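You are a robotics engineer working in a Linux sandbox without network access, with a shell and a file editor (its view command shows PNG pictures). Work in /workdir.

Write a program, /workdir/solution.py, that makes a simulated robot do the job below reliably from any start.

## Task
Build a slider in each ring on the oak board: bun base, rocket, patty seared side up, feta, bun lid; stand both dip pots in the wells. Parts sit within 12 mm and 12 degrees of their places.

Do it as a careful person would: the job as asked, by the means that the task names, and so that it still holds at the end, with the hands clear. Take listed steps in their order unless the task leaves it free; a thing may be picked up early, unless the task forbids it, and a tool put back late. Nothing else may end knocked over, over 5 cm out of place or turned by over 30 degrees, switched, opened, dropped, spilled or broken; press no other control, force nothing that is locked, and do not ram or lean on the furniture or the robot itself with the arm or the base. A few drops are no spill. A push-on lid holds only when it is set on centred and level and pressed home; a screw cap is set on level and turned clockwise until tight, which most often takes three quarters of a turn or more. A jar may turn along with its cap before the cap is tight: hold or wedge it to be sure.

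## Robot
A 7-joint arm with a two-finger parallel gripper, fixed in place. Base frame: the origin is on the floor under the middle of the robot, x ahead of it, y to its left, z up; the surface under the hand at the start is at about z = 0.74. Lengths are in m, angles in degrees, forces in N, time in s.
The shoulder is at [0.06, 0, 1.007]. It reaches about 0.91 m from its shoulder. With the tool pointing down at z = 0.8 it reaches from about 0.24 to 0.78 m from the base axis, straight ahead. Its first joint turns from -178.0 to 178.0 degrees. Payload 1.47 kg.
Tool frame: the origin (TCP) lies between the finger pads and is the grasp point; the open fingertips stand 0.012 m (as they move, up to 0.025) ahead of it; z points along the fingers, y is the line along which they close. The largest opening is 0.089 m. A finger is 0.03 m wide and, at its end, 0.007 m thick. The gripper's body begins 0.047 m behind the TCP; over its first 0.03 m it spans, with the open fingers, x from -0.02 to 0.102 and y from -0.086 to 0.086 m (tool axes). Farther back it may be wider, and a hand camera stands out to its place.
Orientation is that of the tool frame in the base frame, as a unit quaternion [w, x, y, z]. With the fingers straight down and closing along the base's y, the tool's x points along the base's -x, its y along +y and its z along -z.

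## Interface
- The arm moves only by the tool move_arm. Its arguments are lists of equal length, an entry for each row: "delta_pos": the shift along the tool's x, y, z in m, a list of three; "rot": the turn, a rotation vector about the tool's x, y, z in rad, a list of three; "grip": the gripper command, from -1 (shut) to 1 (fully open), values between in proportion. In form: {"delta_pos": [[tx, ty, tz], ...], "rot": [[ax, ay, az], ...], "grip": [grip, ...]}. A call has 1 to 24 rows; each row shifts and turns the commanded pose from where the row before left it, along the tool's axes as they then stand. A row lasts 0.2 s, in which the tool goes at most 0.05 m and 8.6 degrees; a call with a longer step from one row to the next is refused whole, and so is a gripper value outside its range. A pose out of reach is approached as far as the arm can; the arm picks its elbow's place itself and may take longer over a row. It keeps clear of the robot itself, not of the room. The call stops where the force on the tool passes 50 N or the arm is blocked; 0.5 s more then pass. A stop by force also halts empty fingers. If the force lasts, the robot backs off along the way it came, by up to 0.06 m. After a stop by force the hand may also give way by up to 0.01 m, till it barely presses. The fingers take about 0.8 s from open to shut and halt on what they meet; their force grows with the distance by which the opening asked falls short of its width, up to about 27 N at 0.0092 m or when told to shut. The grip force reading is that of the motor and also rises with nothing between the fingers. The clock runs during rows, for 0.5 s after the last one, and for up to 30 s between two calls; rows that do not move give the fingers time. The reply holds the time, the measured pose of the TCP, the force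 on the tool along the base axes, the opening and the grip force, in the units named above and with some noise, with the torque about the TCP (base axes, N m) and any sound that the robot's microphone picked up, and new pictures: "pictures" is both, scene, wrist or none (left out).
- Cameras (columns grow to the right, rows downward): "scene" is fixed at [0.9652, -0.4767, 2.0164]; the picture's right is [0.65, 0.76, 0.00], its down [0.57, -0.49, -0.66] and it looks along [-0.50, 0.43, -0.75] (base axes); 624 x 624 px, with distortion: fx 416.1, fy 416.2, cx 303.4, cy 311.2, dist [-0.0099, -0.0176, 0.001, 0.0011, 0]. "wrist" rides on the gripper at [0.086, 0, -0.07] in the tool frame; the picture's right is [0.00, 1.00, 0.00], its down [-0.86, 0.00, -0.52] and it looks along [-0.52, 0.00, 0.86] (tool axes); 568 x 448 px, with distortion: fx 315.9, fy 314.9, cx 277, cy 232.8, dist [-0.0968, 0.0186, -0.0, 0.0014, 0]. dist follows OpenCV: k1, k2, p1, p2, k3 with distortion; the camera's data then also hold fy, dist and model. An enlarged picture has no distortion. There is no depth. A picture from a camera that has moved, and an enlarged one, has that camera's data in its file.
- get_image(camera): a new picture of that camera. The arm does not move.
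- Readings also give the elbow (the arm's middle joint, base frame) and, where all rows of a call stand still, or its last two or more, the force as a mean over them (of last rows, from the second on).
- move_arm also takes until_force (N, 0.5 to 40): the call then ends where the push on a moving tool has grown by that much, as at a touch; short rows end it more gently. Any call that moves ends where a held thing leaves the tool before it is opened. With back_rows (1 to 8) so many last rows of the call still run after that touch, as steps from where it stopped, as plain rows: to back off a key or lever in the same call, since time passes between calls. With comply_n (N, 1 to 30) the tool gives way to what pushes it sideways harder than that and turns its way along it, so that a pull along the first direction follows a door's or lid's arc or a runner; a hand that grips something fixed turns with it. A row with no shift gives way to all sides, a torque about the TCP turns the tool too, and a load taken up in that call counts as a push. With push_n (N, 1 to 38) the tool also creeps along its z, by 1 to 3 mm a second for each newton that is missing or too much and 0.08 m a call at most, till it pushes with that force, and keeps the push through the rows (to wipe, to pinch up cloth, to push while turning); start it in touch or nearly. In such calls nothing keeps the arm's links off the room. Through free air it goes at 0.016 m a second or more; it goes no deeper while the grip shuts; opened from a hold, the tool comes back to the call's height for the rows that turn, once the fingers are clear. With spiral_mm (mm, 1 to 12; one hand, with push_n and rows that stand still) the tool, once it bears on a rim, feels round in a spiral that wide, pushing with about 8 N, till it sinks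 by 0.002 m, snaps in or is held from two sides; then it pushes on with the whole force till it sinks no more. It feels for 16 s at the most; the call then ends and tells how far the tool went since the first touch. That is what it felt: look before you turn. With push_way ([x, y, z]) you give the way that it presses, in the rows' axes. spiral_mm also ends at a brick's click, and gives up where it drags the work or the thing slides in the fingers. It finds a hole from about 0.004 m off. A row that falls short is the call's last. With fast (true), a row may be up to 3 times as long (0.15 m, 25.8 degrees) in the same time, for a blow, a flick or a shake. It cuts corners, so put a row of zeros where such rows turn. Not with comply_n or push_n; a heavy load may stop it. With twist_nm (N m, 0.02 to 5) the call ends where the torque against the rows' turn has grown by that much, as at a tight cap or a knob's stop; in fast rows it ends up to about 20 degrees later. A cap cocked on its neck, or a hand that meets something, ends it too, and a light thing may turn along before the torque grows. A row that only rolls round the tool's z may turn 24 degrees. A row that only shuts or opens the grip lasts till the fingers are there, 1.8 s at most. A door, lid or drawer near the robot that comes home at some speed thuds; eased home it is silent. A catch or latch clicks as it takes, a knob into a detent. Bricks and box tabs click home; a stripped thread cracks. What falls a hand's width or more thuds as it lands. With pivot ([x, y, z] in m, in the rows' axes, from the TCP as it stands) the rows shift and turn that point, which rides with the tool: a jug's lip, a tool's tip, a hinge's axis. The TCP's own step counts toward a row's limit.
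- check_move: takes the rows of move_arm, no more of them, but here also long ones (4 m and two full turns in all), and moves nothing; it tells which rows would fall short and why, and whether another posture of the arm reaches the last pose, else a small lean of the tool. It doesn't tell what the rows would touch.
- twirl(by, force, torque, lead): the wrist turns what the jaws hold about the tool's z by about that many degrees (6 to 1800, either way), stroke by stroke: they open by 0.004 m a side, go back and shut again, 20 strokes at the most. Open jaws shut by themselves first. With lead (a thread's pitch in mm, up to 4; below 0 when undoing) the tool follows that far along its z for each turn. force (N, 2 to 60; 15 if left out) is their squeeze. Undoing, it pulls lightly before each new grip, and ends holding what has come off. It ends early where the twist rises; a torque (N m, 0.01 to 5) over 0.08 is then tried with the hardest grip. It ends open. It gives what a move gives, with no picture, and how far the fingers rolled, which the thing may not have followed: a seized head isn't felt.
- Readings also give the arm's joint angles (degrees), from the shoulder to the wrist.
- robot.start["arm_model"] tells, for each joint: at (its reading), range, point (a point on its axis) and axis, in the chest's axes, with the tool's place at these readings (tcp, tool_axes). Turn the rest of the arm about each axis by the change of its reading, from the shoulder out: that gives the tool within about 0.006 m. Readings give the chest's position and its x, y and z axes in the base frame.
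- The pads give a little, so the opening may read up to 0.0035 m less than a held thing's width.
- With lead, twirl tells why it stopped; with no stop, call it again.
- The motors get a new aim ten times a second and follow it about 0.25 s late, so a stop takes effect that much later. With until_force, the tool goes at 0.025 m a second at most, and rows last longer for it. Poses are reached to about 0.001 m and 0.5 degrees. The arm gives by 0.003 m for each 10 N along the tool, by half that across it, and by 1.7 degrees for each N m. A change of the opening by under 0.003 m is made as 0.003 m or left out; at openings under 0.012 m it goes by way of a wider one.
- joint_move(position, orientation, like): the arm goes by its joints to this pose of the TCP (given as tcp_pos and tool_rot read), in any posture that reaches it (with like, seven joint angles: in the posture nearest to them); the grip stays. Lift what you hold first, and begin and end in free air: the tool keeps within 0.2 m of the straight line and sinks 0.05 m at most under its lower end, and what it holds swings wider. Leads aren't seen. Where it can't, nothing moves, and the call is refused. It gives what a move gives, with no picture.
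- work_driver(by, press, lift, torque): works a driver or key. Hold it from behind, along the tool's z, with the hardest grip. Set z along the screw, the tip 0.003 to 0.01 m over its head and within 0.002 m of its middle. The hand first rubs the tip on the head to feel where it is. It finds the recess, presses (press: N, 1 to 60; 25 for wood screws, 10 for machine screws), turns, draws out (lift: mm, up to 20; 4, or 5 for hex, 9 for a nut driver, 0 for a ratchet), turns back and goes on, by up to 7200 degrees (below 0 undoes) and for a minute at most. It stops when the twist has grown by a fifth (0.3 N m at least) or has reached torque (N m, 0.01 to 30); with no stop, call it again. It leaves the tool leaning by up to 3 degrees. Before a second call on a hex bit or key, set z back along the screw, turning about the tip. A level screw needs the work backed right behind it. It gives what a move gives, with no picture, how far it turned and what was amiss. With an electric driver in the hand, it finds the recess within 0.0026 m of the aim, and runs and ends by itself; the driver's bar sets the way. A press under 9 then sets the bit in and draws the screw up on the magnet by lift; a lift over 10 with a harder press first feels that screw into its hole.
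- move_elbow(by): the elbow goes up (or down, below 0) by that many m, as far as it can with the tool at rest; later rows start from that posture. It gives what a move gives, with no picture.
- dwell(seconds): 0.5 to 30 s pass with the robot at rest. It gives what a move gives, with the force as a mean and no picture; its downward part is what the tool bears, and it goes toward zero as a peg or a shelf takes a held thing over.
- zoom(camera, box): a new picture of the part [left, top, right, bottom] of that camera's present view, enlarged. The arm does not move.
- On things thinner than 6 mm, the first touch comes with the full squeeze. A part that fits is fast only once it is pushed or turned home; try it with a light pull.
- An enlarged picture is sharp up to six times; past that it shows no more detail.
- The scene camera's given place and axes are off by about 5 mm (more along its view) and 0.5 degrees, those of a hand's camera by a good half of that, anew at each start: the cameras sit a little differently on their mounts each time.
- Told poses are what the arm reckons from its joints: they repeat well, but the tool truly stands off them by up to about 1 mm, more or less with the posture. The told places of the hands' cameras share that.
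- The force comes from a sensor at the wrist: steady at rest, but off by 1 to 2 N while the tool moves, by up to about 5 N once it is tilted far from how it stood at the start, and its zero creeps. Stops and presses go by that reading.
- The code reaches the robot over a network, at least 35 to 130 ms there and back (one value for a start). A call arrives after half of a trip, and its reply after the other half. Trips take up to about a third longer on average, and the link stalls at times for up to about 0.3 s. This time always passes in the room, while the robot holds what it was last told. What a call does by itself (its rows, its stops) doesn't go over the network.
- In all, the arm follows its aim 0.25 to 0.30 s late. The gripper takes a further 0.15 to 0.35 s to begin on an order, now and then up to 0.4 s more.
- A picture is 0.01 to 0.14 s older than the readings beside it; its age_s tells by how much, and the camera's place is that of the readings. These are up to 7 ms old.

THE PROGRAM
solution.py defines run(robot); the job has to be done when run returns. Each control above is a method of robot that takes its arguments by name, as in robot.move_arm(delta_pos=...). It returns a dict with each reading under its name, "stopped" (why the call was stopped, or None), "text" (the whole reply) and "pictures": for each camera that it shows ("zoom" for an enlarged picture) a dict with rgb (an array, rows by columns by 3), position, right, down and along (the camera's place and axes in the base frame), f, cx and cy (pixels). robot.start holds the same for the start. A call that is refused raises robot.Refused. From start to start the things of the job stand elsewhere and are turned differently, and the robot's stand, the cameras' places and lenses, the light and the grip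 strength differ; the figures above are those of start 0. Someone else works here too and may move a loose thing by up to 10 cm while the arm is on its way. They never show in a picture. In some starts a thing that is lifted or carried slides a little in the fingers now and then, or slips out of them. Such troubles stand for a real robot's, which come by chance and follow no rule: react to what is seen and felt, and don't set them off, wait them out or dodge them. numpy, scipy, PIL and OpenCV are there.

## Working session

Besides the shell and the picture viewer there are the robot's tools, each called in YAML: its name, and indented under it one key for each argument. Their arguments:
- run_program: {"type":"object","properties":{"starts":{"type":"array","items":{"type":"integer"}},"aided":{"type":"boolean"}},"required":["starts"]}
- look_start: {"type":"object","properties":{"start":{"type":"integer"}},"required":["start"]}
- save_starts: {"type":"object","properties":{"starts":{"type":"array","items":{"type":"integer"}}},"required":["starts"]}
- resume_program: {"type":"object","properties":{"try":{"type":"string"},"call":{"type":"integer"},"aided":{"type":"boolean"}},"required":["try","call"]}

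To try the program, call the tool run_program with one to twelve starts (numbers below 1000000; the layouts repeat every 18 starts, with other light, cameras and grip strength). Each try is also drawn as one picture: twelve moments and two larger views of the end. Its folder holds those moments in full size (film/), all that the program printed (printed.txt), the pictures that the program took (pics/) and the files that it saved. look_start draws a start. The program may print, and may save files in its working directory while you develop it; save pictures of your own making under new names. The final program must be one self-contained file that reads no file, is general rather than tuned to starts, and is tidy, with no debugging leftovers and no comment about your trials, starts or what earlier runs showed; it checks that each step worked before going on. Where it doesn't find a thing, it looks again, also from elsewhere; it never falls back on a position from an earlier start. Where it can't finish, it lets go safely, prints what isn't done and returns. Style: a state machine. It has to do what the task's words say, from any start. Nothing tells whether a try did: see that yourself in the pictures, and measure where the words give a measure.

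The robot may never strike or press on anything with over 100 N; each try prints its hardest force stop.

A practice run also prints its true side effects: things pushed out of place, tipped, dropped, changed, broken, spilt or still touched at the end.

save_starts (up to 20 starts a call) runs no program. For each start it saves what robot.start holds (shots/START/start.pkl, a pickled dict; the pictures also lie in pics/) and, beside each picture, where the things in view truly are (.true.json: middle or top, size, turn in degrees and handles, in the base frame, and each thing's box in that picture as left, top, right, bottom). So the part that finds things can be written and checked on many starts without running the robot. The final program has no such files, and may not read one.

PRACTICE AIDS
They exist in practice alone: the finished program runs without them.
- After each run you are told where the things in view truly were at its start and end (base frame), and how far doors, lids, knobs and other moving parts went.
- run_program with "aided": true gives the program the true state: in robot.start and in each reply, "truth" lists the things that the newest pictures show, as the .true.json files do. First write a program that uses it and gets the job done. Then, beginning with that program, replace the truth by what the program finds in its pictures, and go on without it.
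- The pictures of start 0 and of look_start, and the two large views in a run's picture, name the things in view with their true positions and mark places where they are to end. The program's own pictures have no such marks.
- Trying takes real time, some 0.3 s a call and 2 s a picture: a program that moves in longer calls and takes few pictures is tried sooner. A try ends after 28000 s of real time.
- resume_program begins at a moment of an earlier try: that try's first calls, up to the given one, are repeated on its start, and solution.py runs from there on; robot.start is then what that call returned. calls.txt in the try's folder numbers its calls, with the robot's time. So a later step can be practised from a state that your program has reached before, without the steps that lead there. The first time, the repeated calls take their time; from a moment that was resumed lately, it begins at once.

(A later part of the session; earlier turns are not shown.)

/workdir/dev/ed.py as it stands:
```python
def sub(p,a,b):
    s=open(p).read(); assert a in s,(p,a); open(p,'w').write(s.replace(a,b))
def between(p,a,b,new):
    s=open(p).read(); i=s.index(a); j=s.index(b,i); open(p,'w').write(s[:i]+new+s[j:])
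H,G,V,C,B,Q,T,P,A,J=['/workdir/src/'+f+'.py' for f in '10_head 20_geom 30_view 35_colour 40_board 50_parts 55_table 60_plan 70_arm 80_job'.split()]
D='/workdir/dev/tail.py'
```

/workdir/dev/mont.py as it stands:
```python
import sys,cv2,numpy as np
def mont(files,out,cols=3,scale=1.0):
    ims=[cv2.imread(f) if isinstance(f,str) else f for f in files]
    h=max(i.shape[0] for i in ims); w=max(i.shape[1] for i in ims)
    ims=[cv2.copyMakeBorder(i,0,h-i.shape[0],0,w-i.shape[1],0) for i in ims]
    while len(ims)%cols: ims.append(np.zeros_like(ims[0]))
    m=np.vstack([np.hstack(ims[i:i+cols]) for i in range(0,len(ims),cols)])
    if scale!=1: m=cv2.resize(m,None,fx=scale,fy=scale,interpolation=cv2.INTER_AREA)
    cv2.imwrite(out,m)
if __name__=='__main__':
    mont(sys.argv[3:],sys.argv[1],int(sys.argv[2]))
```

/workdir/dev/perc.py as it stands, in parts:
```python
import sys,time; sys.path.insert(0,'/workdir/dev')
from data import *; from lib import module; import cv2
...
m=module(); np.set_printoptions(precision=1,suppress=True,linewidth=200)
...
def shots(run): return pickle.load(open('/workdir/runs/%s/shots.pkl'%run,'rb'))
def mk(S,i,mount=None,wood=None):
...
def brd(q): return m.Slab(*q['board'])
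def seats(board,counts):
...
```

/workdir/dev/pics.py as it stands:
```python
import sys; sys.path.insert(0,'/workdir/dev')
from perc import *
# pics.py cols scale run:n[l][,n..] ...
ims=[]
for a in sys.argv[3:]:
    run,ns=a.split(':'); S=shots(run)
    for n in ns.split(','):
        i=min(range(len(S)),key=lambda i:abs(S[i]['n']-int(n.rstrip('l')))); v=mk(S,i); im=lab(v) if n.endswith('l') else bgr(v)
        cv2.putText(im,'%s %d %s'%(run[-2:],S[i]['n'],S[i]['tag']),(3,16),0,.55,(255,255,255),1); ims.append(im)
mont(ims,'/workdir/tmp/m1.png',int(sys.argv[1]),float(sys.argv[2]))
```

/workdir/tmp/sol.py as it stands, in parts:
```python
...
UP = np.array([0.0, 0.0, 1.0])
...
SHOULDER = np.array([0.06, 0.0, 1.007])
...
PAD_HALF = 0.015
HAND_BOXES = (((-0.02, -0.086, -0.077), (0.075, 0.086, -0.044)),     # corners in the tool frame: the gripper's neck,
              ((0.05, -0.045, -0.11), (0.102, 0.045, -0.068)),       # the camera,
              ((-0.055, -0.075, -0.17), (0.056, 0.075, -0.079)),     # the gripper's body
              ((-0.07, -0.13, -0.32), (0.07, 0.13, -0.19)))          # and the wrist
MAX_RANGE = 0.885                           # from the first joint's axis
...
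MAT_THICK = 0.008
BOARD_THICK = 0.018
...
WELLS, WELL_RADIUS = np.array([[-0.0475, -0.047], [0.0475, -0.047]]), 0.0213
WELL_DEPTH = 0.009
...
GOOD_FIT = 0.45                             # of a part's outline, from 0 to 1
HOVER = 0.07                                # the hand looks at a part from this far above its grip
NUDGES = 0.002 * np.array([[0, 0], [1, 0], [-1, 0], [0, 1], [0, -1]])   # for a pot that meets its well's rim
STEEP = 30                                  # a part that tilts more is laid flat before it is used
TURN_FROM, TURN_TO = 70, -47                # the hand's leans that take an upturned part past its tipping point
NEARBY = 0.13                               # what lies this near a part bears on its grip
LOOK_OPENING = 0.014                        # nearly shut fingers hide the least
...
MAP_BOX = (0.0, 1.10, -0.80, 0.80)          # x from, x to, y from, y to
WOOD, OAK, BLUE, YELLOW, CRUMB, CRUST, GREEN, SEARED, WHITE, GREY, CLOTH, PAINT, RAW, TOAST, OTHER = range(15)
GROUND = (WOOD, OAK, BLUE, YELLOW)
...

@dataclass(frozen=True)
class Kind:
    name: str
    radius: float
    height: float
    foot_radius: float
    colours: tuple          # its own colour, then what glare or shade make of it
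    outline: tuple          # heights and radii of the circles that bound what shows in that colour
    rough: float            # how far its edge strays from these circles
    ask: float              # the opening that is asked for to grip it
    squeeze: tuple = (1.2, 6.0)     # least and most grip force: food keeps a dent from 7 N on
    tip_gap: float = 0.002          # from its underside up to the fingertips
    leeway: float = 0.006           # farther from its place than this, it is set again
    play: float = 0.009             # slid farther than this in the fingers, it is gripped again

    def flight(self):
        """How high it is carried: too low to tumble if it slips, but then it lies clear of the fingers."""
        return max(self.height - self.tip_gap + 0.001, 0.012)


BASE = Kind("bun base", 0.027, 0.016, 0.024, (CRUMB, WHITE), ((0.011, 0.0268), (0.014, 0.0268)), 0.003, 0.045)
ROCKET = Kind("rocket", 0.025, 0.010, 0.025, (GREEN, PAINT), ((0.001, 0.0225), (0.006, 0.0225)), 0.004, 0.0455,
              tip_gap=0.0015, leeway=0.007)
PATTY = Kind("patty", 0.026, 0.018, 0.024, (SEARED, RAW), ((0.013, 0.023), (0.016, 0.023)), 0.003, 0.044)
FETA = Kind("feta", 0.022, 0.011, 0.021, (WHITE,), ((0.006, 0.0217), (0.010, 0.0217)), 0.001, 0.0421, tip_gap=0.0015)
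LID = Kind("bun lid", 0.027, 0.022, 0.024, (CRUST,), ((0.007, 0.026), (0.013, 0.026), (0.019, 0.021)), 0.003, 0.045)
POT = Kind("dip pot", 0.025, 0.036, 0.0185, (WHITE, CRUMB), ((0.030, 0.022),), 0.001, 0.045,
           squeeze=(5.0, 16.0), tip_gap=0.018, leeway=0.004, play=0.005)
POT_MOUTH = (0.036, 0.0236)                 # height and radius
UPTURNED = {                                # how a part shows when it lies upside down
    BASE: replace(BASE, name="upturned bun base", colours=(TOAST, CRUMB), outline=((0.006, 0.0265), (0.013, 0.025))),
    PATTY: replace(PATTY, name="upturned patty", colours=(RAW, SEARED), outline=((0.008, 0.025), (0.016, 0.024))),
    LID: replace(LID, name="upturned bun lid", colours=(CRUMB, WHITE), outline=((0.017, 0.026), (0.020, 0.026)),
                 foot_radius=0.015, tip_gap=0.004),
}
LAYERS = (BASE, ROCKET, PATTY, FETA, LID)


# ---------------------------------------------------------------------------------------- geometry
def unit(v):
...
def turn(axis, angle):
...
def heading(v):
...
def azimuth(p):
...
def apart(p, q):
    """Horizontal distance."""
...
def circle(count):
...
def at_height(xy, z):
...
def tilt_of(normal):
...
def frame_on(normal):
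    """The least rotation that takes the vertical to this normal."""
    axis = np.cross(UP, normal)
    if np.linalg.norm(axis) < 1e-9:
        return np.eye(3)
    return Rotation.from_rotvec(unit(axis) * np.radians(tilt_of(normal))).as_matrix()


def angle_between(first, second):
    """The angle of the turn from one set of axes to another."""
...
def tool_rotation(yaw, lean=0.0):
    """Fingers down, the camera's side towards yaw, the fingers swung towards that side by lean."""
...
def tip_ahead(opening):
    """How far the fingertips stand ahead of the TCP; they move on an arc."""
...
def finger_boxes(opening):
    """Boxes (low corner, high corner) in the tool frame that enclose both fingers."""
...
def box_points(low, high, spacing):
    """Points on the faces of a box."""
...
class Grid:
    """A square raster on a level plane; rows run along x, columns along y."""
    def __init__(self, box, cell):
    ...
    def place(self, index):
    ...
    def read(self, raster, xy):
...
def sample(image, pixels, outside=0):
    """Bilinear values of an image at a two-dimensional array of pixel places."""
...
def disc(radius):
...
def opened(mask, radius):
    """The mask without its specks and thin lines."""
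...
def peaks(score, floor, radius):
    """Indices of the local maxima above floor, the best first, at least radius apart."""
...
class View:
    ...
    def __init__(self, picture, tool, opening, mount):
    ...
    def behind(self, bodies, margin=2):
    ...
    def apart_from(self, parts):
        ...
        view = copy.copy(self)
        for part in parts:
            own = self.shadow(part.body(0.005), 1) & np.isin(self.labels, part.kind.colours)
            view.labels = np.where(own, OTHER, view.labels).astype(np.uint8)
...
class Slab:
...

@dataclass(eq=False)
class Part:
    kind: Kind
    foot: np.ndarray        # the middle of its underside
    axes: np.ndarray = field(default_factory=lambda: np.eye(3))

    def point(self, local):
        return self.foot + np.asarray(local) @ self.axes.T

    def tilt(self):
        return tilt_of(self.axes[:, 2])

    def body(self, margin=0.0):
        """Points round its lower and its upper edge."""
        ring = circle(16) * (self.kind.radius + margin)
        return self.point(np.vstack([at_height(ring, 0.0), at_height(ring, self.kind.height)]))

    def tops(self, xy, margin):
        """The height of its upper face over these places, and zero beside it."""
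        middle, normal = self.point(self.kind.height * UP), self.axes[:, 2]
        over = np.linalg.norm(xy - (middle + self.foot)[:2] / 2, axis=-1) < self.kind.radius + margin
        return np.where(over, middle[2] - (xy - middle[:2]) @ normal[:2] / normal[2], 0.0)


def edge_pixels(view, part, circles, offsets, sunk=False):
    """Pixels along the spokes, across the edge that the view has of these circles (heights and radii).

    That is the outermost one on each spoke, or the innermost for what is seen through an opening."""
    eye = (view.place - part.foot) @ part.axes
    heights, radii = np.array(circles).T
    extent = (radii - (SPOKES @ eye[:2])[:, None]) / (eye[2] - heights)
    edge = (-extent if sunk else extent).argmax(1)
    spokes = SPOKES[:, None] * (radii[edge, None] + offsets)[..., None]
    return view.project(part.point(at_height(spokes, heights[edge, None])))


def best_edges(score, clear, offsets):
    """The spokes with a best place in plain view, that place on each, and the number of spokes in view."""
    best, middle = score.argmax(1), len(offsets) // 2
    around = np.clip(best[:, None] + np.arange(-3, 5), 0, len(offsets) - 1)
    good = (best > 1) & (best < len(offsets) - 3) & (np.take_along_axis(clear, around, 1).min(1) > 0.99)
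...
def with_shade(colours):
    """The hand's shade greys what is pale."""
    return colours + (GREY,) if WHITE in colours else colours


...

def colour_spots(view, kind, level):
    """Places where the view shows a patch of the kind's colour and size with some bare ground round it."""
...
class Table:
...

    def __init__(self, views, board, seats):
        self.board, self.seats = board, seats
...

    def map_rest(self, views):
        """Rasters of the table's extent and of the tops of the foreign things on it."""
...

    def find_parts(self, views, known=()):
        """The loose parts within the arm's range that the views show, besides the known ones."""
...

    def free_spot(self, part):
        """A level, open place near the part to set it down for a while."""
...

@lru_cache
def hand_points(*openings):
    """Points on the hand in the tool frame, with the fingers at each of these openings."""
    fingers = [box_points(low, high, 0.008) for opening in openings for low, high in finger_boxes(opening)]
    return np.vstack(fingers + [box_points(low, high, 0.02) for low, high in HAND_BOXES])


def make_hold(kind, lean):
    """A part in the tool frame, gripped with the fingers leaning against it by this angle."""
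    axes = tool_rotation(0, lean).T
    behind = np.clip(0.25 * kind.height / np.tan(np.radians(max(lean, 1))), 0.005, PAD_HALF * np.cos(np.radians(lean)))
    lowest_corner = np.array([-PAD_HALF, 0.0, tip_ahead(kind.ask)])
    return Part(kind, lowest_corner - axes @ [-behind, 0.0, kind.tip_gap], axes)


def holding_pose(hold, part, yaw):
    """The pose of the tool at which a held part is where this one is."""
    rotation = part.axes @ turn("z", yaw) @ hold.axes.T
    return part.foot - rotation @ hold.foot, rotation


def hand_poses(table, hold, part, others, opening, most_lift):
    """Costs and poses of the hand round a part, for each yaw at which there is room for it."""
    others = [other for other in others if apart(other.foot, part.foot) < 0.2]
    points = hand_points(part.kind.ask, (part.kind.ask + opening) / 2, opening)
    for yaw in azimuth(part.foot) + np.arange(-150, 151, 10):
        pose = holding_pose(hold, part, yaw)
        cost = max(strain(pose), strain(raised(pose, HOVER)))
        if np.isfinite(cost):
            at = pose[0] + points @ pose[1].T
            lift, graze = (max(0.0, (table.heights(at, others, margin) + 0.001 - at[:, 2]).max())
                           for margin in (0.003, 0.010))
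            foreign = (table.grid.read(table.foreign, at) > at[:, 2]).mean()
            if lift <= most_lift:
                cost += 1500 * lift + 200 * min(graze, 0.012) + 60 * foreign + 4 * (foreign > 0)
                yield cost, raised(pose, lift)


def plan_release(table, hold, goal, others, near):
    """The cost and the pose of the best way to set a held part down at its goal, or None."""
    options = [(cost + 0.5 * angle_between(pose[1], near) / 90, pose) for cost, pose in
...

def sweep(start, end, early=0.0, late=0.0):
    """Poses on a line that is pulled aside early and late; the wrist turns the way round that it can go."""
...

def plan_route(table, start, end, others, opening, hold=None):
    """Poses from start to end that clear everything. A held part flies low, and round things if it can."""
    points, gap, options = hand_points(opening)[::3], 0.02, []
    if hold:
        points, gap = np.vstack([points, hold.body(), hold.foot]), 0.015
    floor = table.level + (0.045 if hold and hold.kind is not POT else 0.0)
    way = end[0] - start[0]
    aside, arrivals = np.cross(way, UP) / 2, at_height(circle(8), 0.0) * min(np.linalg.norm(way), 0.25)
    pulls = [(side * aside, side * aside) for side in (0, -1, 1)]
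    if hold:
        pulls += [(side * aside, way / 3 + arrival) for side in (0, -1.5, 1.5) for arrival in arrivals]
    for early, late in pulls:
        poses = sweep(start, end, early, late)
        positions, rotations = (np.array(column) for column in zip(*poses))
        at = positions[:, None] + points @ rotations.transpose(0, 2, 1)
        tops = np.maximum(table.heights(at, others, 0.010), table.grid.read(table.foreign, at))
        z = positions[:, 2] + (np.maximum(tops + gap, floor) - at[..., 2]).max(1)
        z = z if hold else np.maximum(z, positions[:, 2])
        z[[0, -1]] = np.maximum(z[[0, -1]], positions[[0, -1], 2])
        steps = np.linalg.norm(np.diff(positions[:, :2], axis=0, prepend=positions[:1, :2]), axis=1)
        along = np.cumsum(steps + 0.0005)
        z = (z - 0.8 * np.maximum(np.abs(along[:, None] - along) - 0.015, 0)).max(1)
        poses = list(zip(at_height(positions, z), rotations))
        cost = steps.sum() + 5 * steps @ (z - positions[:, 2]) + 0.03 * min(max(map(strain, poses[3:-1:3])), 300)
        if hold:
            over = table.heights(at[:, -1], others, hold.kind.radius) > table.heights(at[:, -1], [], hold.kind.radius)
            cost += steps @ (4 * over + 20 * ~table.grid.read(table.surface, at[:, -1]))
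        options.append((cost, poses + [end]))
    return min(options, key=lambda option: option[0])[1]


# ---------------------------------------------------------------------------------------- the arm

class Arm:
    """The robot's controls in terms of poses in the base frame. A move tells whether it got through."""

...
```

```bash
cd /workdir; cat > tmp/edit1.py <<'EOF'
import sys; sys.path.insert(0,'/workdir/dev')
from ed import *
between(H,'@dataclass(frozen=True)','LAYERS = (','''@dataclass(frozen=True)
class Kind:
    name: str
    radius: float
    height: float
    foot_radius: float
    colours: tuple          # its own colour, then what glare or shade make of it
    underside: tuple        # the colour by which its underside is told from its top, if it has one
    outline: tuple          # heights and radii of the circles that bound what shows in its colour
    rough: float            # how far its edge strays from these circles
    ask: float              # the opening that is asked for to grip it
    squeeze: tuple = (1.2, 6.0)     # least and most grip force: food keeps a dent from 7 N on
    tip_gap: float = 0.002          # from its underside up to the fingertips
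    leeway: float = 0.006           # farther from its place than this, it is set again
    play: float = 0.009             # slid farther than this in the fingers, it is gripped again

    def flight(self):
        """How high it is carried: a short fall if it slips, but one that leaves it below the fingers."""
        return max(self.height - self.tip_gap + 0.001, 0.012)

    def loose_opening(self):
        return 2 * self.radius + 0.010


BASE = Kind("bun base", 0.027, 0.016, 0.024, (CRUMB, WHITE), (TOAST,), ((0.011, 0.0268), (0.014, 0.0268)),
            rough=0.003, ask=0.045)
ROCKET = Kind("rocket", 0.025, 0.010, 0.025, (GREEN, PAINT), (), ((0.001, 0.0225), (0.006, 0.0225)),
              rough=0.004, ask=0.0455, tip_gap=0.0015, leeway=0.007)
PATTY = Kind("patty", 0.026, 0.018, 0.024, (SEARED, RAW), (RAW,), ((0.013, 0.023), (0.016, 0.023)),
             rough=0.003, ask=0.044)
FETA = Kind("feta", 0.022, 0.011, 0.021, (WHITE,), (), ((0.006, 0.0217), (0.010, 0.0217)),
            rough=0.001, ask=0.0421, tip_gap=0.0015)
LID = Kind("bun lid", 0.027, 0.022, 0.024, (CRUST,), (CRUMB, WHITE), ((0.007, 0.026), (0.013, 0.026), (0.019, 0.021)),
           rough=0.003, ask=0.045)
POT = Kind("dip pot", 0.025, 0.036, 0.0185, (WHITE, CRUMB), (), ((0.030, 0.022),),
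           rough=0.001, ask=0.045, squeeze=(5.0, 16.0), tip_gap=0.018, leeway=0.004, play=0.005)
POT_MOUTH = (0.036, 0.0236)                 # height and radius
''')
sub(H,'''STEEP = 30                                  # a part that tilts more is laid flat before it is used
TURN_FROM, TURN_TO = 70, -47                # the hand's leans that take an upturned part past its tipping point
''','''LEANS = (-47, 70)                           # the least and the most that the hand can lean just above the table
TIPS_UPRIGHT = 66                           # let go at this tilt or less, a part falls the right way up
''')

between(Q,'@dataclass(eq=False)','def edge_pixels','''@dataclass(eq=False)
class Part:
    kind: Kind
    foot: np.ndarray        # the middle of its underside
    axes: np.ndarray = field(default_factory=lambda: np.eye(3))
    tumbled: bool = False   # it has fallen and does not lie plainly on its underside

    def point(self, local):
        return self.foot + np.asarray(local) @ self.axes.T

    def centre(self):
        return self.point(self.kind.height / 2 * UP)

    def tilt(self):
        return tilt_of(self.axes[:, 2])

    def turned_over(self):
        return Part(self.kind, self.point(self.kind.height * UP), self.axes * [-1, 1, -1], True)

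    def in_frame(self, pose):
        return replace(self, foot=(self.foot - pose[0]) @ pose[1], axes=pose[1].T @ self.axes)

    def carried_by(self, pose):
        return replace(self, foot=pose[0] + pose[1] @ self.foot, axes=pose[1] @ self.axes)

    def body(self, margin=0.0):
        """Points round its lower and its upper edge."""
        ring = circle(16) * (self.kind.radius + margin)
        return self.point(np.vstack([at_height(ring, 0.0), at_height(ring, self.kind.height)]))

    def tops(self, xy, margin):
        """The height of its upper face over these places, and zero beside it."""
        middle, normal = self.point(self.kind.height * UP), self.axes[:, 2]
        over = np.linalg.norm(xy - self.centre()[:2], axis=-1) < self.kind.radius + margin
        top = self.body()[:, 2].max() if self.tumbled else middle[2] - (xy - middle[:2]) @ normal[:2] / normal[2]
        return np.where(over, top, 0.0)


def face_share(views, part, colours, height):
    """The share of these colours on the part's cross-section at this height, in the views from its top's side."""
    points = part.point(at_height(circle(16)[:, None] * [[0.005], [0.010], [0.015]], height))
    hits = looks = 0.0
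    for view in views:
        pixels = view.project(points)
        weight = sample(view.clear, pixels) * max(0.0, unit(view.place - part.foot) @ part.axes[:, 2]) ** 2
        hits, looks = hits + (sample(view.mask(colours), pixels) * weight).sum(), looks + weight.sum()
    return hits / max(looks, 3.0)


def shows_underside(views, part):
    """Whether the face that is taken for its top is its underside."""
    return face_share(views, part, part.kind.underside, part.kind.height) > 0.33


''')
sub(Q,'''    """The hand's shade greys what is pale."""
    return colours + (GREY,) if WHITE in colours else colours
''','''    """The hand's shade greys what is white and browns the crumb."""
    return colours + (GREY,) * (WHITE in colours) + (TOAST,) * (CRUMB in colours)
''')
i=open(Q).read().index('def colour_spots')
s=open(Q).read()[:i]+'''def fit_close(view, part, reach):
    """The same for one close view, with the hand's shade allowed for or not, whichever fits better."""
    traces = (close_edge,) if part.kind is POT else (close_edge, colour_edge)
    return max((fit_part([view], part, trace, reach) for trace in traces), key=lambda result: result[1])


def silhouette_fits(views, kind, centres, normals):
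    """For each of these poses, how well the kind's colours just fill its silhouette, up to 1."""
    corner, sizes = 0.35 * kind.height, np.array([0.35, 0.65, 0.88, 1.15, 1.35])
    spots, signs = circle(16) * sizes[:, None, None], np.repeat(np.where(sizes < 1, 1, -1), 16)
    hits, looks = np.zeros((2, len(centres), len(signs)))
    for view in views:
        sight = unit(centres - view.place)
        facing = np.abs((sight * normals).sum(1, keepdims=True))
        long = unit(np.cross(sight, normals) + 1e-9)
        short = corner + (kind.radius - corner) * facing + (kind.height / 2 - corner) * np.sqrt(1.001 - facing ** 2)
        half_axes = np.stack([kind.radius * long, short * np.cross(sight, long)], 1)
        pixels = view.project(centres[:, None] + spots.reshape(-1, 2) @ half_axes)
        hits += sample(view.mask(kind.colours + kind.underside) * view.clear, pixels)
        looks += sample(view.clear, pixels)
    inside, outside = (hits[:, side].sum(1) / np.maximum(looks[:, side].sum(1), 12) for side in (signs > 0, signs < 0))
    return inside - outside


def fit_silhouette(views, part, shift, swing):
    """The part, moved by about shift and its axis by about swing to fill its silhouette best, and that fit."""
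    random, best = np.random.default_rng(0), np.concatenate([part.centre(), part.axes[:, 2]])[None]
    spread = np.append(np.broadcast_to(shift, 3), [swing] * 3)
    for scale in 0.8 ** np.arange(12):
        poses = np.vstack([best, best[random.integers(len(best), size=400)] + scale * spread * random.normal(size=(400, 6))])
        poses[:, 3:] = unit(poses[:, 3:])
        fits = silhouette_fits(views, part.kind, poses[:, :3], poses[:, 3:])
        best = poses[np.argsort(-fits)[:20]]
    centre, normal = best[0, :3], best[0, 3:]
    return Part(part.kind, centre - part.kind.height / 2 * normal, frame_on(normal), True), float(fits.max())


def colour_spots(views, colours, radius, z, floor):
    """Places in the arm's range where a view shows a patch of these colours with some bare ground round it."""
    grid, spots = Grid(MAP_BOX, 0.004), []
    reach = np.hypot(*(np.indices((25, 25)) - 12)) * grid.cell / radius
    inner, outer = (ring / ring.sum() for ring in (reach < 0.9, (reach > 1.25) & (reach < 1.7)))
    for view in views:
        pixels = view.project(at_height(grid.points(), z))
        colour, ground = (sample(view.mask(which) * view.clear, pixels) for which in (colours, GROUND))
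        score = cv2.filter2D(colour, -1, inner - 1.5 * outer) * (cv2.filter2D(ground, -1, outer) > 0.35)
        for xy in map(grid.place, peaks(score, floor, 7)):
            if apart(xy, SHOULDER) < MAX_RANGE and all(apart(xy, other) > 0.015 for other in spots):
                spots.append(xy)
    return spots
'''
open(Q,'w').write(s)

sub(G,'''    if np.linalg.norm(axis) < 1e-9:
        return np.eye(3)
    return Rotation.from_rotvec(unit(axis) * np.radians(tilt_of(normal))).as_matrix()''',
'''    axis = unit(axis) if np.linalg.norm(axis) > 1e-9 else np.array([1.0, 0.0, 0.0])
    return Rotation.from_rotvec(axis * np.radians(tilt_of(normal))).as_matrix()''')

between(T,'    def __init__(self, views, board, seats):','    def map_rest','''    def __init__(self, views, board, seats, mishaps=()):
        self.board, self.seats = board, seats
        self.level = board.top - BOARD_THICK
        self.mats = {colour: mat for colour in (BLUE, YELLOW) if (mat := find_mat(views, colour, self.level))}
        self.loose = self.find_parts(views)
        for kind in LAYERS:
            self.add_tumbled(views, kind, [place for other, place in mishaps if other is kind])
        self.grid = Grid(MAP_BOX, 0.004)
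        self.surface, self.foreign = self.map_rest(views)

    def placed(self):
        return [part for seat in self.seats for part in seat.parts]

    def wanted(self, kind):
        return sum(kind in seat.missing() for seat in self.seats)

    def unexplained(self, views, parts):
        """The views without the colours of these parts and of the tops of the stacks."""
        return [view.apart_from([seat.parts[-1] for seat in self.seats if seat.parts] + parts) for view in views]

''')
sub(T,'''        for part in parts:
            z = np.maximum(z, part.tops(xy, margin))''','''        for well in self.board.place(WELLS):
            z = z - WELL_DEPTH * (np.linalg.norm(xy - well, axis=-1) < WELL_RADIUS - margin)
        for part in parts:
            z = np.maximum(z, part.tops(xy, margin))''')
between(T,'    def find_parts','    def free_spot','''    def spots(self, views, kind, colours, floor):
        """Where a part of this kind may be: at patches of these colours, and on the stacks."""
        z = self.level + MAT_THICK + kind.outline[-1][0]
        stacks = [seat.parts[-1].foot[:2] for seat in self.seats if seat.parts and not seat.depth]
        return colour_spots(views, colours, kind.radius, z, floor) + stacks

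    def find_parts(self, views, known=()):
        """The wanted parts that the views show lying on their undersides, besides the known ones."""
        views, parts = self.unexplained(views, list(known)), []
        found = [self.locate(views, kind, xy) for kind in LAYERS + (POT,) if self.wanted(kind)
                 for xy in self.spots(views, kind, kind.colours[:1], 0.45)]
        for part, fit in sorted(found, key=lambda entry: -entry[1]):
            if fit > GOOD_FIT and fit_part(views, part, colour_edge, 0.008)[1] > GOOD_FIT:
                parts.append(part)
                views = [view.apart_from([part]) for view in views]
        return parts

    def add_tumbled(self, views, kind, mishaps):
        """Look in all poses for the parts of this kind that are lacking or lie where something went wrong."""
        doubted = [part for part in self.loose if part.kind is kind
                   and (shows_underside(views, part) or any(apart(part.foot, xy) < NEARBY for xy in mishaps))]
        self.loose = [part for part in self.loose if part not in doubted]
        lacking = self.wanted(kind) - sum(part.kind is kind for part in self.loose)
        views, found = self.unexplained(views, self.loose), []
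        for xy in self.spots(views, kind, kind.colours + kind.underside, 0.25) if lacking > 0 else ():
            guess = Part(kind, at_height(xy, self.heights(xy, self.placed()) + 0.005))
            found.append(fit_silhouette([view for view in views if view.sees(guess.foot)], guess, 0.012, 1.0))
        for part, fit in sorted(found, key=lambda entry: -entry[1]):
            alone = all(np.linalg.norm(part.centre() - other.centre()) > 0.02 for other in self.loose + self.placed())
            if lacking > 0 and fit > 0.5 and alone:
                self.loose.append(self.settle(views, part, fit))
                lacking -= 1

    def settle(self, views, part, fit):
        """Correct a fitted silhouette: it lies plainly at rest if that fits as well, and one face is its top."""
        guess = self.rest(part.kind, part.centre()[:2])
        plain, plain_fit = fit_silhouette(views, guess, (0.003, 0.003, 0.0), 0.0)
        if plain_fit > fit - 0.06 and guess.tilt() < 30:
            part = replace(plain, tumbled=False)
        elif part.tilt() > 90:
            part = part.turned_over()
        return part.turned_over() if shows_underside(views, part) else part

    def confirm(self, view, part, least_fit):
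        """Whether a close view shows the part about where the map has it; if so the map takes that place."""
        if part.tumbled:
            seen, fit = fit_silhouette([view], part, (0.003, 0.003, 0.0), 0.0)
        else:
            seen, fit = fit_close(view, part, 0.016)
        found = fit > least_fit and apart(seen.foot, part.foot) < 0.008
        if found:
            part.foot = seen.foot
        return found

    def as_mapped(self, view, target):
        """Whether a close view shows the parts and the mats round this part as the map has them."""
        in_view = view.behind([part.body() for part in self.placed()])
        near = [part for part in self.loose if part is not target and apart(part.foot, target.foot) < NEARBY]
        if not all([self.confirm(view, part, 0.25) for part in near if in_view.sees(part.body(0.004)) > 0.9]):
            return False
        points = self.grid.points()
        for colour, mat in self.mats.items():
            share = colour_share([view], points, colour, (mat.top,))
            wrong = (share < 0.5) & mat.covers(points, -0.006) | (share > 0.5) & ~mat.covers(points, 0.012)
            if opened(wrong, 2).sum() * self.grid.cell ** 2 > 0.0008:
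                return False
        return not any(apart(part.foot, target.foot) < NEARBY for part in self.find_parts([view], self.loose))

''')
sub(V,"np.isin(self.labels, part.kind.colours)","np.isin(self.labels, part.kind.colours + part.kind.underside * part.tumbled)")
EOF
python3 tmp/edit1.py; cat > tmp/t1.py <<'EOF'
import sys; sys.path.insert(0,'/workdir/dev')
from perc import *
NK={'bun base':m.BASE,'bun lid':m.LID,'rocket tuft':m.ROCKET,'goat patty':m.PATTY,'feta slice':m.FETA,'dip pot':m.POT}
for run,a,b in (('010_start37',319,338),('010_start43',394,410),('014_start36',0,999)):
    S=shots(run); print(run,[(q['n'],q['tag']) for q in S if a<=q['n']<=b]); print([k for k in S[0]]); 
    q=[q for q in S if a<=q['n']<=b][-1]; print([len(x) for x in q.get('seats',[])])
    T={}
    for q in S:
        if a<=q['n']<=b:
            for t in q['truth']:
                if t['name'] in NK and t['tilt']>25: T[t['name']]=t
    print(T)
EOF
python3 tmp/t1.py
```

```text
010_start37 [(319, 'SURVEY '), (321, 'SURVEY '), (323, 'SURVEY '), (325, 'SURVEY '), (327, 'SURVEY '), (329, 'SURVEY '), (331, 'SURVEY '), (333, 'SURVEY '), (335, 'SURVEY '), (338, 'SURVEY ')]
['tag', 'n', 'pic', 'p', 'R', 'width', 'truth', 'mount', 'wood', 'board', 'hold', 'goal', 'seats', 'seat', 'loose']
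[5, 5, 4, 0, 0]
{'bun lid': {'name': 'bun lid', 'centre': [0.359, 0.275, 0.758], 'size': [0.054, 0.054, 0.022], 'yaw': 114.0, 'tilt': 140, 'foot_top_z': [0.726, 0.789]}}
010_start43 [(394, 'SURVEY '), (396, 'SURVEY '), (398, 'SURVEY '), (400, 'SURVEY '), (402, 'SURVEY '), (404, 'SURVEY '), (406, 'SURVEY '), (408, 'SURVEY '), (410, 'SURVEY ')]
['tag', 'n', 'pic', 'p', 'R', 'width', 'truth', 'mount', 'wood', 'board', 'hold', 'goal', 'seats', 'seat', 'loose']
[4, 4, 5, 0, 0]
{'bun lid': {'name': 'bun lid', 'centre': [0.556, 0.058, 0.751], 'size': [0.054, 0.054, 0.022], 'yaw': 119.0, 'tilt': 180, 'foot_top_z': [0.74, 0.761]}}
014_start36 [(3, 'SURVEY '), (5, 'SURVEY '), (7, 'SURVEY '), (9, 'SURVEY '), (11, 'SURVEY '), (13, 'SURVEY '), (15, 'SURVEY '), (17, 'SURVEY '), (19, 'SURVEY '), (21, 'SURVEY '), (24, 'SURVEY '), (26, 'SURVEY '), (42, 'above'), (77, 'above'), (112, 'above'), (124, 'above'), (137, 'above')]
['tag', 'n', 'pic', 'p', 'R', 'width', 'truth', 'mount', 'wood', 'board', 'hold', 'goal', 'seats', 'seat', 'loose']
[0, 0, 0, 0, 0]
{'bun base': {'name': 'bun base', 'centre': [0.701, 0.045, 0.748], 'size': [0.054, 0.054, 0.016], 'yaw': 97.0, 'tilt': 180, 'foot_top_z': [0.74, 0.756]}, 'goat patty': {'name': 'goat patty', 'centre': [0.759, 0.12, 0.749], 'size': [0.052, 0.052, 0.018], 'yaw': -51.0, 'tilt': 180, 'foot_top_z': [0.74, 0.758]}, 'bun lid': {'name': 'bun lid', 'centre': [0.657, -0.003, 0.751], 'size': [0.054, 0.054, 0.022], 'yaw': -90.0, 'tilt': 180, 'foot_top_z': [0.74, 0.761]}}
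```

```bash
cd /workdir; cat > tmp/t2.py <<'EOF'
import sys; sys.path.insert(0,'/workdir/dev')
from perc import *
NK={'bun base':m.BASE,'bun lid':m.LID,'rocket tuft':m.ROCKET,'goat patty':m.PATTY,'feta slice':m.FETA,'dip pot':m.POT}
of=m.fit_silhouette
def fs(v,p,a,b):
    r=of(v,p,a,b); print('    sil',p.kind.name,len(v),(p.foot*1e3).round(),'->',(r[0].centre()*1e3).round(),'tilt %.0f fit %.2f'%(r[0].tilt(),r[1]),'plain' if not b else ''); return r
m.fit_silhouette=fs
for run,a,b in (('010_start37',319,338),('010_start43',394,410),('014_start36',0,26)):
    S=shots(run); I=[i for i,q in enumerate(S) if a<=q['n']<=b]; q=S[-1] if run[2]=='4' else S[I[-1]]
    V=[mk(S,i,q['mount']) for i in I]; B=brd(q); t0=time.time()
    tb=m.Table(V,B,seats(B,[len(x) for x in q['seats']]))
    print(run,'%.1fs'%(time.time()-t0),len(tb.loose),[(p.kind.name,(p.centre()*1e3).round().tolist(),round(p.tilt()),round(m.heading(p.axes[:,2]))) for p in tb.loose if p.tumbled])
EOF
python3 tmp/t2.py; python3 dev/pics.py 3 1 010_start37:319,321,323,325,333,335 
```

```text
    sil bun lid 3 [776. 376. 745.] -> [796. 375. 743.] tilt 45 fit 0.64 
    sil bun lid 3 [768. 468. 745.] -> [782. 473. 754.] tilt 126 fit 0.60 
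    sil bun lid 6 [536. 104. 840.] -> [517. 135. 805.] tilt 52 fit 0.09 
    sil bun lid 7 [364. 272. 745.] -> [360. 278. 763.] tilt 53 fit 0.79 
    sil bun lid 2 [ 184. -568.  745.] -> [ 181. -594.  797.] tilt 125 fit 0.52 
    sil bun lid 3 [ 396. -672.  745.] -> [ 395. -700.  760.] tilt 81 fit 0.38 
    sil bun lid 2 [ 172. -608.  745.] -> [ 158. -615.  744.] tilt 61 fit 0.48 
    sil bun lid 5 [356. 136. 818.] -> [356. 183. 819.] tilt 32 fit 0.11 
    sil bun lid 3 [ 188. -236.  745.] -> [ 163. -250.  751.] tilt 55 fit 0.37 
    sil bun lid 5 [ 188. -420.  745.] -> [ 156. -474.  746.] tilt 101 fit 0.32 
    sil bun lid 4 [176. 348. 745.] -> [153. 342. 729.] tilt 83 fit 0.25 
    sil bun lid 5 [176. 488. 745.] -> [161. 507. 759.] tilt 69 fit 0.31 
    sil bun lid 4 [168. 536. 745.] -> [176. 544. 813.] tilt 120 fit 0.47 
    sil bun lid 8 [448. 124. 840.] -> [508. 133. 806.] tilt 52 fit 0.19 
    sil bun lid 5 [543. 101. 840.] -> [529. 104. 764.] tilt 62 fit 0.17 
    sil bun lid 8 [450. 118. 840.] -> [515. 132. 802.] tilt 134 fit 0.19 
    sil bun lid 5 [356. 135. 818.] -> [357. 183. 821.] tilt 29 fit 0.11 
    sil bun lid 10 [360. 278. 753.] -> [361. 276. 764.] tilt 12 fit 0.62 plain
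010_start37 8.5s 3 [('bun lid', [360.0, 278.0, 763.0], 127, -91)]
    sil bun lid 8 [552.  52. 745.] -> [556.  62. 758.] tilt 21 fit 0.95 
    sil bun lid 4 [ 656. -100.  840.] -> [ 642. -108.  777.] tilt 107 fit 0.18 
    sil bun lid 5 [560. -72. 818.] -> [544. -70. 765.] tilt 77 fit 0.23 
    sil bun lid 2 [896. 272. 745.] -> [904. 279. 755.] tilt 35 fit 0.80 
    sil bun lid 5 [276. 368. 745.] -> [271. 371. 762.] tilt 109 fit 0.27 
    sil bun lid 2 [884. 180. 745.] -> [903. 178. 743.] tilt 69 fit 0.48 
    sil bun lid 2 [872. 276. 745.] -> [905. 281. 749.] tilt 38 fit 0.79 
    sil bun lid 8 [476. -40. 818.] -> [467. -22. 780.] tilt 45 fit 0.21 
    sil bun lid 8 [552.  68. 745.] -> [556.  62. 759.] tilt 24 fit 0.95 
    sil bun lid 3 [356. 640. 745.] -> [355. 614. 839.] tilt 85 fit 0.69 
    sil bun lid 5 [268. 460. 745.] -> [268. 467. 795.] tilt 101 fit 0.18 
    sil bun lid 6 [268. 348. 745.] -> [270. 373. 760.] tilt 84 fit 0.27 
    sil bun lid 2 [ 272. -716.  745.] -> [ 258. -713.  799.] tilt 33 fit 0.42 
    sil bun lid 4 [268. -64. 745.] -> [252. -68. 775.] tilt 59 fit 0.22 
    sil bun lid 8 [478. -49. 818.] -> [466. -23. 782.] tilt 45 fit 0.21 
    sil bun lid 5 [569. -75. 818.] -> [544. -69. 765.] tilt 77 fit 0.22 
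    sil bun lid 4 [ 661. -100.  840.] -> [638. -97. 767.] tilt 67 fit 0.22 
    sil bun lid 9 [556.  62. 740.] -> [556.  62. 751.] tilt 0 fit 0.87 plain
010_start43 7.9s 4 [('bun lid', [556.0, 62.0, 759.0], 156, -132)]
    sil patty 5 [752. 128. 743.] -> [758. 123. 748.] tilt 15 fit 0.85 
    sil patty 5 [752. 112. 743.] -> [760. 123. 745.] tilt 16 fit 0.85 
    sil patty 12 [760. 123. 738.] -> [758. 121. 747.] tilt 0 fit 0.79 plain
    sil bun lid 5 [268. 460. 743.] -> [274. 460. 801.] tilt 105 fit 0.19 
    sil bun lid 6 [276. 388. 743.] -> [287. 377. 799.] tilt 93 fit 0.27 
    sil bun lid 6 [696.  40. 743.] -> [703.  32. 750.] tilt 99 fit 0.48 
    sil bun lid 6 [276. 364. 743.] -> [288. 376. 799.] tilt 89 fit 0.27 
    sil bun lid 2 [ 268. -664.  743.] -> [ 269. -663.  768.] tilt 90 fit 0.36 
014_start36 13.1s 16 [('patty', [758.0, 121.0, 747.0], 180, -180)]
```

View /workdir/tmp/m1.png

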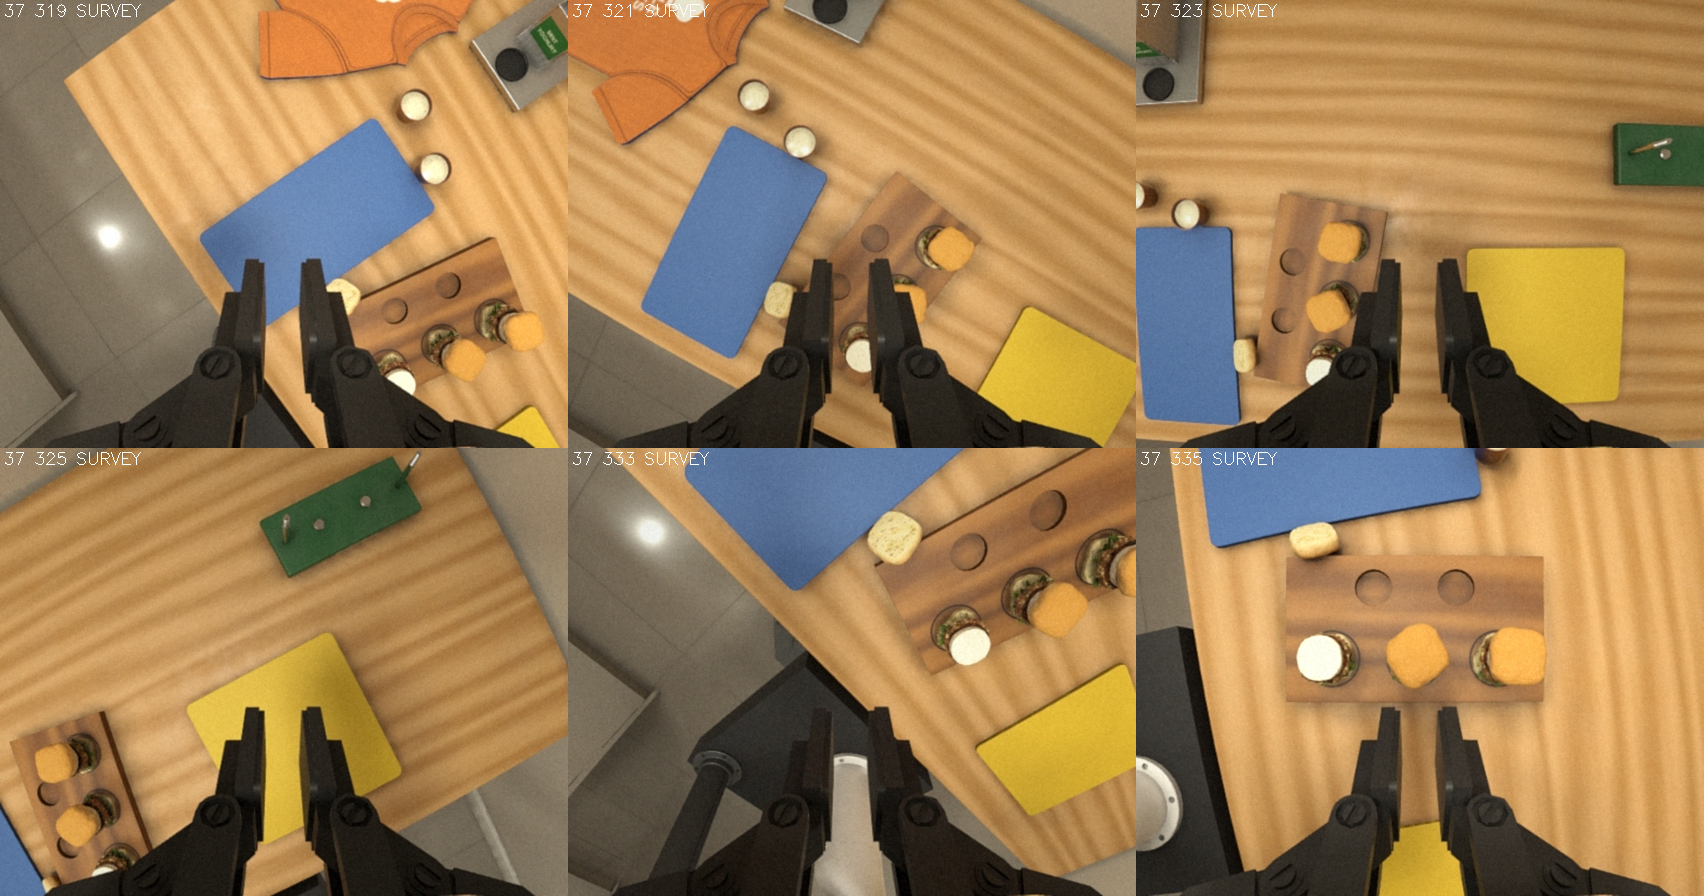

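```bash
cd /workdir; cat > tmp/edit2.py <<'EOF'
import sys; sys.path.insert(0,'/workdir/dev')
from ed import *
between(T,'    def add_tumbled','    def confirm','''    def add_tumbled(self, views, kind, mishaps):
        """Look in all poses for the parts of this kind that are lacking or lie where something went wrong."""
        def remoteness(part):
            return min([apart(part.foot, place) for place in mishaps] + [0.25])

        self.loose = [part for part in self.loose
                      if part.kind is not kind or remoteness(part) > NEARBY and not shows_underside(views, part)]
        lacking = self.wanted(kind) - sum(part.kind is kind for part in self.loose)
        if lacking <= 0:
            return
        views, found = self.unexplained(views, self.loose), []
        for xy in self.spots(views, kind, kind.colours + kind.underside, 0.25):
            guess = Part(kind, at_height(xy, self.heights(xy, self.placed()) + 0.005))
            part, fit = fit_silhouette([view for view in views if view.sees(guess.foot)], guess, 0.012, 1.0)
            found.append((fit - remoteness(part), fit, part))
        for score, fit, part in sorted(found, key=lambda entry: -entry[0]):
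            alone = all(np.linalg.norm(part.centre() - other.centre()) > 0.012 + 0.01 * (other.kind is kind)
                        for other in self.loose + self.placed())
            if lacking > 0 and score > GOOD_FIT and alone and apart(part.foot, SHOULDER) < MAX_RANGE:
                self.loose.append(self.settle(views, part, fit))
                lacking -= 1

    def settle(self, views, part, fit):
        """Correct a fitted silhouette: it lies plainly at rest if that fits as well, and one face is its top."""
        guess = self.rest(part.kind, part.centre()[:2])
        plain, plain_fit = fit_silhouette(views, guess, (0.003, 0.003, 0.0), 0.0)
        if plain_fit > fit - 0.12 and guess.tilt() < 30:
            part = replace(plain, tumbled=False)
        elif part.tilt() > 90:
            part = part.turned_over()
        return part.turned_over() if shows_underside(views, part) else part

''')
i=open(T).read().index('    def free_spot')
s=open(T).read()[:i]+'''    def free_spots(self, part, room):
        """Level places with about this much room round them to set the part down, the handiest first."""
        points = self.grid.points()
        others = [other for other in self.loose if other is not part]
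        z = np.maximum(self.heights(points, others), self.foreign).astype(np.float32)
        usable = self.surface & ~self.board.covers(points, 0.02) & (z < self.level + 1.5 * MAT_THICK)
        level = cv2.dilate(z, disc(room / 0.007)) == cv2.erode(z, disc(room / 0.007))
        around = cv2.distanceTransform(usable.astype(np.uint8), cv2.DIST_L2, 3) * self.grid.cell
        reach = np.linalg.norm(points - SHOULDER[:2], axis=-1)
        cost = (np.linalg.norm(points - part.foot[:2], axis=-1) + 3 * np.maximum(np.abs(reach - 0.5) - 0.12, 0)
                + 5 * np.maximum(room - around, 0) + 10 * ~(level & usable))
        return [self.rest(part.kind, self.grid.place(index)) for index in peaks(-cost.astype(np.float32), -5, 15)[:6]]
'''
open(T,'w').write(s)

between(P,'@lru_cache','def sweep','''@lru_cache
def hand_points(*openings):
    """Points on the hand in the tool frame, with the fingers at each of these openings."""
    fingers = [box_points(low, high, 0.008) for opening in openings for low, high in finger_boxes(opening)]
    return np.vstack(fingers + [box_points(low, high, max(0.02, -0.15 * high[2])) for low, high in HAND_BOXES])


def make_hold(kind, lean):
    """A part in the tool frame, gripped with the fingers leaning against it by this angle."""
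    axes = tool_rotation(0, lean).T
    behind = np.clip(0.25 * kind.height / np.tan(np.radians(max(lean, 1))), 0.005, PAD_HALF * np.cos(np.radians(lean)))
    lowest_corner = np.array([-PAD_HALF, 0.0, tip_ahead(kind.ask)])
    return Part(kind, lowest_corner - axes @ [-behind, 0.0, kind.tip_gap], axes)


def holding_poses(hold, part):
    """The poses of the tool, all round, at which a held part is where this one is."""
    for yaw in azimuth(part.foot) + YAWS:
        rotation = part.axes @ turn("z", yaw) @ hold.axes.T
        yield part.foot - rotation @ hold.foot, rotation


def roomy_poses(table, poses, kind, others, opening, most_lift):
    """Costs and poses of those that the arm reaches and that leave the hand room, lifted a little if need be."""
    points = hand_points(kind.ask, (kind.ask + opening) / 2, opening)
    for pose in poses:
        cost = max(strain(pose), strain(raised(pose, HOVER)))
        if np.isfinite(cost):
            at = pose[0] + points @ pose[1].T
            near = [other for other in others if apart(other.foot, pose[0]) < 0.3]
            lift, graze = (max(0.0, (table.heights(at, near, margin) + 0.001 - at[:, 2]).max())
                           for margin in (0.003, 0.010))
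            foreign = (table.grid.read(table.foreign, at) > at[:, 2]).mean()
            if lift <= most_lift:
                cost += 1500 * lift + 200 * min(graze, 0.012) + 60 * foreign + 4 * (foreign > 0)
                yield cost, raised(pose, lift)


def cheapest(options):
    return min(options, key=lambda option: option[0], default=None)


def plan_release(table, hold, goal, others, near):
    """The cost and the pose of the best way to set a held part down at its goal, or None."""
    poses = tipping_poses(hold, goal) if hold.tumbled else holding_poses(hold, goal)
    return cheapest((cost + angle_between(pose[1], near) / 180, pose) for cost, pose in
                    roomy_poses(table, poses, hold.kind, others, hold.kind.loose_opening(), 0.002))


def plan_grip(table, part, goal, near=None):
    """The cost, pose and opening of the best grip that also allows to set the part down, or None."""
    kind, options = part.kind, []
    others = [other for other in table.loose + table.placed() if other is not part]
    slope = max((table.rest(kind, part.foot[:2], margin).axes[:, 2] for margin in (-0.005, 0.0, 0.005)), key=tilt_of)
    for lean in (0, 10, 20, 27, 34, 41, 48):
        if options and lean / 8 > cheapest(options)[0]:
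            break
        hold = make_hold(kind, lean)
        release = plan_release(table, hold, goal, others, tool_rotation(azimuth(goal.foot), lean))
        for room, penalty in ((0.012, 0.0), (0.006, 1.5)) if release else ():
            opening = 2 * (kind.radius + room)
            for cost, pose in roomy_poses(table, holding_poses(hold, part), kind, others, opening, 0.35 * kind.height):
                cost += penalty + lean / 8 + release[0] / 2 + 15 * abs(pose[1][:2, 1] @ slope[:2])
                options.append((cost + (angle_between(pose[1], near) / 15 if near is not None else 0), pose, opening))
    return cheapest(options)


def tipping_lean(hold):
    """The hand's lean for letting go of a tumbled part, and the part's tilt then.

    It is set as upright as can be if it falls upright from there; if not, flat on its back to be turned next."""
    tilts = {lean: tilt_of(tool_rotation(0, lean) @ hold.axes[:, 2]) for lean in range(LEANS[0], LEANS[1] + 1)}
    lean = min(tilts, key=lambda lean: tilts[lean] + abs(lean - 10) * 0.9 * (tilts[lean] < 10))
    if tilts[lean] > TIPS_UPRIGHT:
        lean = max(tilts, key=tilts.get)
    return lean, tilts[lean]


def tipping_poses(hold, goal):
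    """The poses of the tool, all round, at which a held part that had tumbled touches down at this goal."""
    lean, _ = tipping_lean(hold)
    for yaw in azimuth(goal.foot) + YAWS:
        held = hold.carried_by((np.zeros(3), rotation := tool_rotation(yaw, lean)))
        yield goal.foot - at_height(held.centre(), held.lowest()), rotation


def plan_righting(table, part, goal, near=None):
    """As plan_grip for a tumbled part. The fingers close across its tilt, so that a swing of the hand rights it."""
    kind, opening, options = part.kind, 2 * (part.kind.radius + 0.012), []
    others = [other for other in table.loose + table.placed() if other is not part]
    for lean in np.linspace(LEANS[1], -30, 11):
        rotations = [tool_rotation(yaw, lean) for yaw in azimuth(part.foot) + YAWS]
        poses = [(part.centre() - (tip_ahead(kind.ask) - 0.010) * rotation[:, 2], rotation)
                 for rotation in rotations if abs(rotation[:, 1] @ part.axes[:, 2]) < 0.2]
        for cost, pose in roomy_poses(table, poses, kind, others, opening, 0.014):
            _, tilt = tipping_lean(part.in_frame(pose))
            cost += 10 * abs(pose[1][:, 1] @ part.axes[:, 2]) + tilt / 10 + 40 * (tilt > TIPS_UPRIGHT)
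            options.append((cost + (angle_between(pose[1], near) / 5 if near is not None else 0), pose, opening))
    return next((option for option in sorted(options, key=lambda option: option[0])
                 if plan_release(table, part.in_frame(option[1]), goal, others, option[1][1])), None)


''')
i=open(P).read().index('def plan_route')
s=open(P).read()[:i]+'''def plan_route(table, start, end, others, opening, hold=None):
    """Poses from start to end that clear everything. A held part flies low, and round things if it can."""
    points, options = hand_points(opening)[::2], []
    gaps = np.full(len(points), 0.010 if hold else 0.020)
    way = end[0] - start[0]
    aside, arrivals = np.cross(way, UP) / 2, at_height(circle(8), 0.0) * min(np.linalg.norm(way), 0.25)
    pulls = [(side * aside, side * aside) for side in (0, -1, 1)]
    if hold:
        points = np.vstack([points, hold.body(), hold.foot])
        gaps = np.pad(gaps, (0, len(points) - len(gaps)), constant_values=hold.kind.flight())
        pulls += [(side * aside, way / 3 + arrival) for side in (0, -1.5, 1.5) for arrival in arrivals]
    for early, late in pulls:
        poses = sweep(start, end, early, late)
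        positions, rotations = (np.array(column) for column in zip(*poses))
        at = positions[:, None] + points @ rotations.transpose(0, 2, 1)
        tops = np.maximum(table.heights(at, others, 0.010), table.grid.read(table.foreign, at))
        z = positions[:, 2] + (tops + gaps - at[..., 2]).max(1)
        z = z if hold else np.maximum(z, positions[:, 2])
        z[[0, -1]] = np.maximum(z[[0, -1]], positions[[0, -1], 2])
        steps = np.linalg.norm(np.diff(positions[:, :2], axis=0, prepend=positions[:1, :2]), axis=1)
        along = np.cumsum(steps + 0.0005)
        z = (z - (1.5 if hold else 0.8) * np.maximum(np.abs(along[:, None] - along) - 0.012, 0)).max(1)
        poses, climb = list(zip(at_height(positions, z), rotations)), z - positions[:, 2]
        risks = fall_risks(table, hold.kind, at[:, -1] + climb[:, None] * UP, others) if hold else 5 * climb
        options.append((steps @ (1 + risks) + 0.03 * min(max(map(strain, poses[3:-1:3])), 300), poses + [end]))
    return cheapest(options)[1]


def fall_risks(table, kind, feet, others):
    """How bad a slip would be at each of these places: from a height, onto an edge or a part, or off the table."""
    low, high = (table.heights(feet, [], margin) for margin in (-0.5 * kind.radius, kind.radius))
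    onto_part = table.heights(feet, others, kind.radius + 0.005) > table.heights(feet, [], kind.radius + 0.005)
    return (100 * np.maximum(feet[:, 2] - low - 0.025, 0) + 150 * (high - low) + 4 * onto_part
            + 20 * ~table.grid.read(table.surface, feet))
'''
open(P,'w').write(s)
sub(Q,'''    def tops(self''','''    def lowest(self):
        """The height of its lowest point, allowing for its rounded edges."""
        return self.body()[:, 2].min() + 0.15 * self.kind.height * abs(np.sin(np.radians(2 * self.tilt())))

    def tops(self''')
sub(H,'LEANS = ','YAWS = np.arange(-150, 151, 10)             # of the hand, from the way that the arm points\nLEANS = ')
EOF
python3 tmp/edit2.py; python3 tmp/t2.py | grep -v "^    sil"
```

```text
010_start37 10.2s 3 [('bun lid', [360.0, 278.0, 763.0], 127, -91)]
010_start43 7.7s 4 [('bun lid', [556.0, 62.0, 751.0], 180, -180)]
014_start36 10.4s 16 [('patty', [758.0, 121.0, 747.0], 180, -180)]
```

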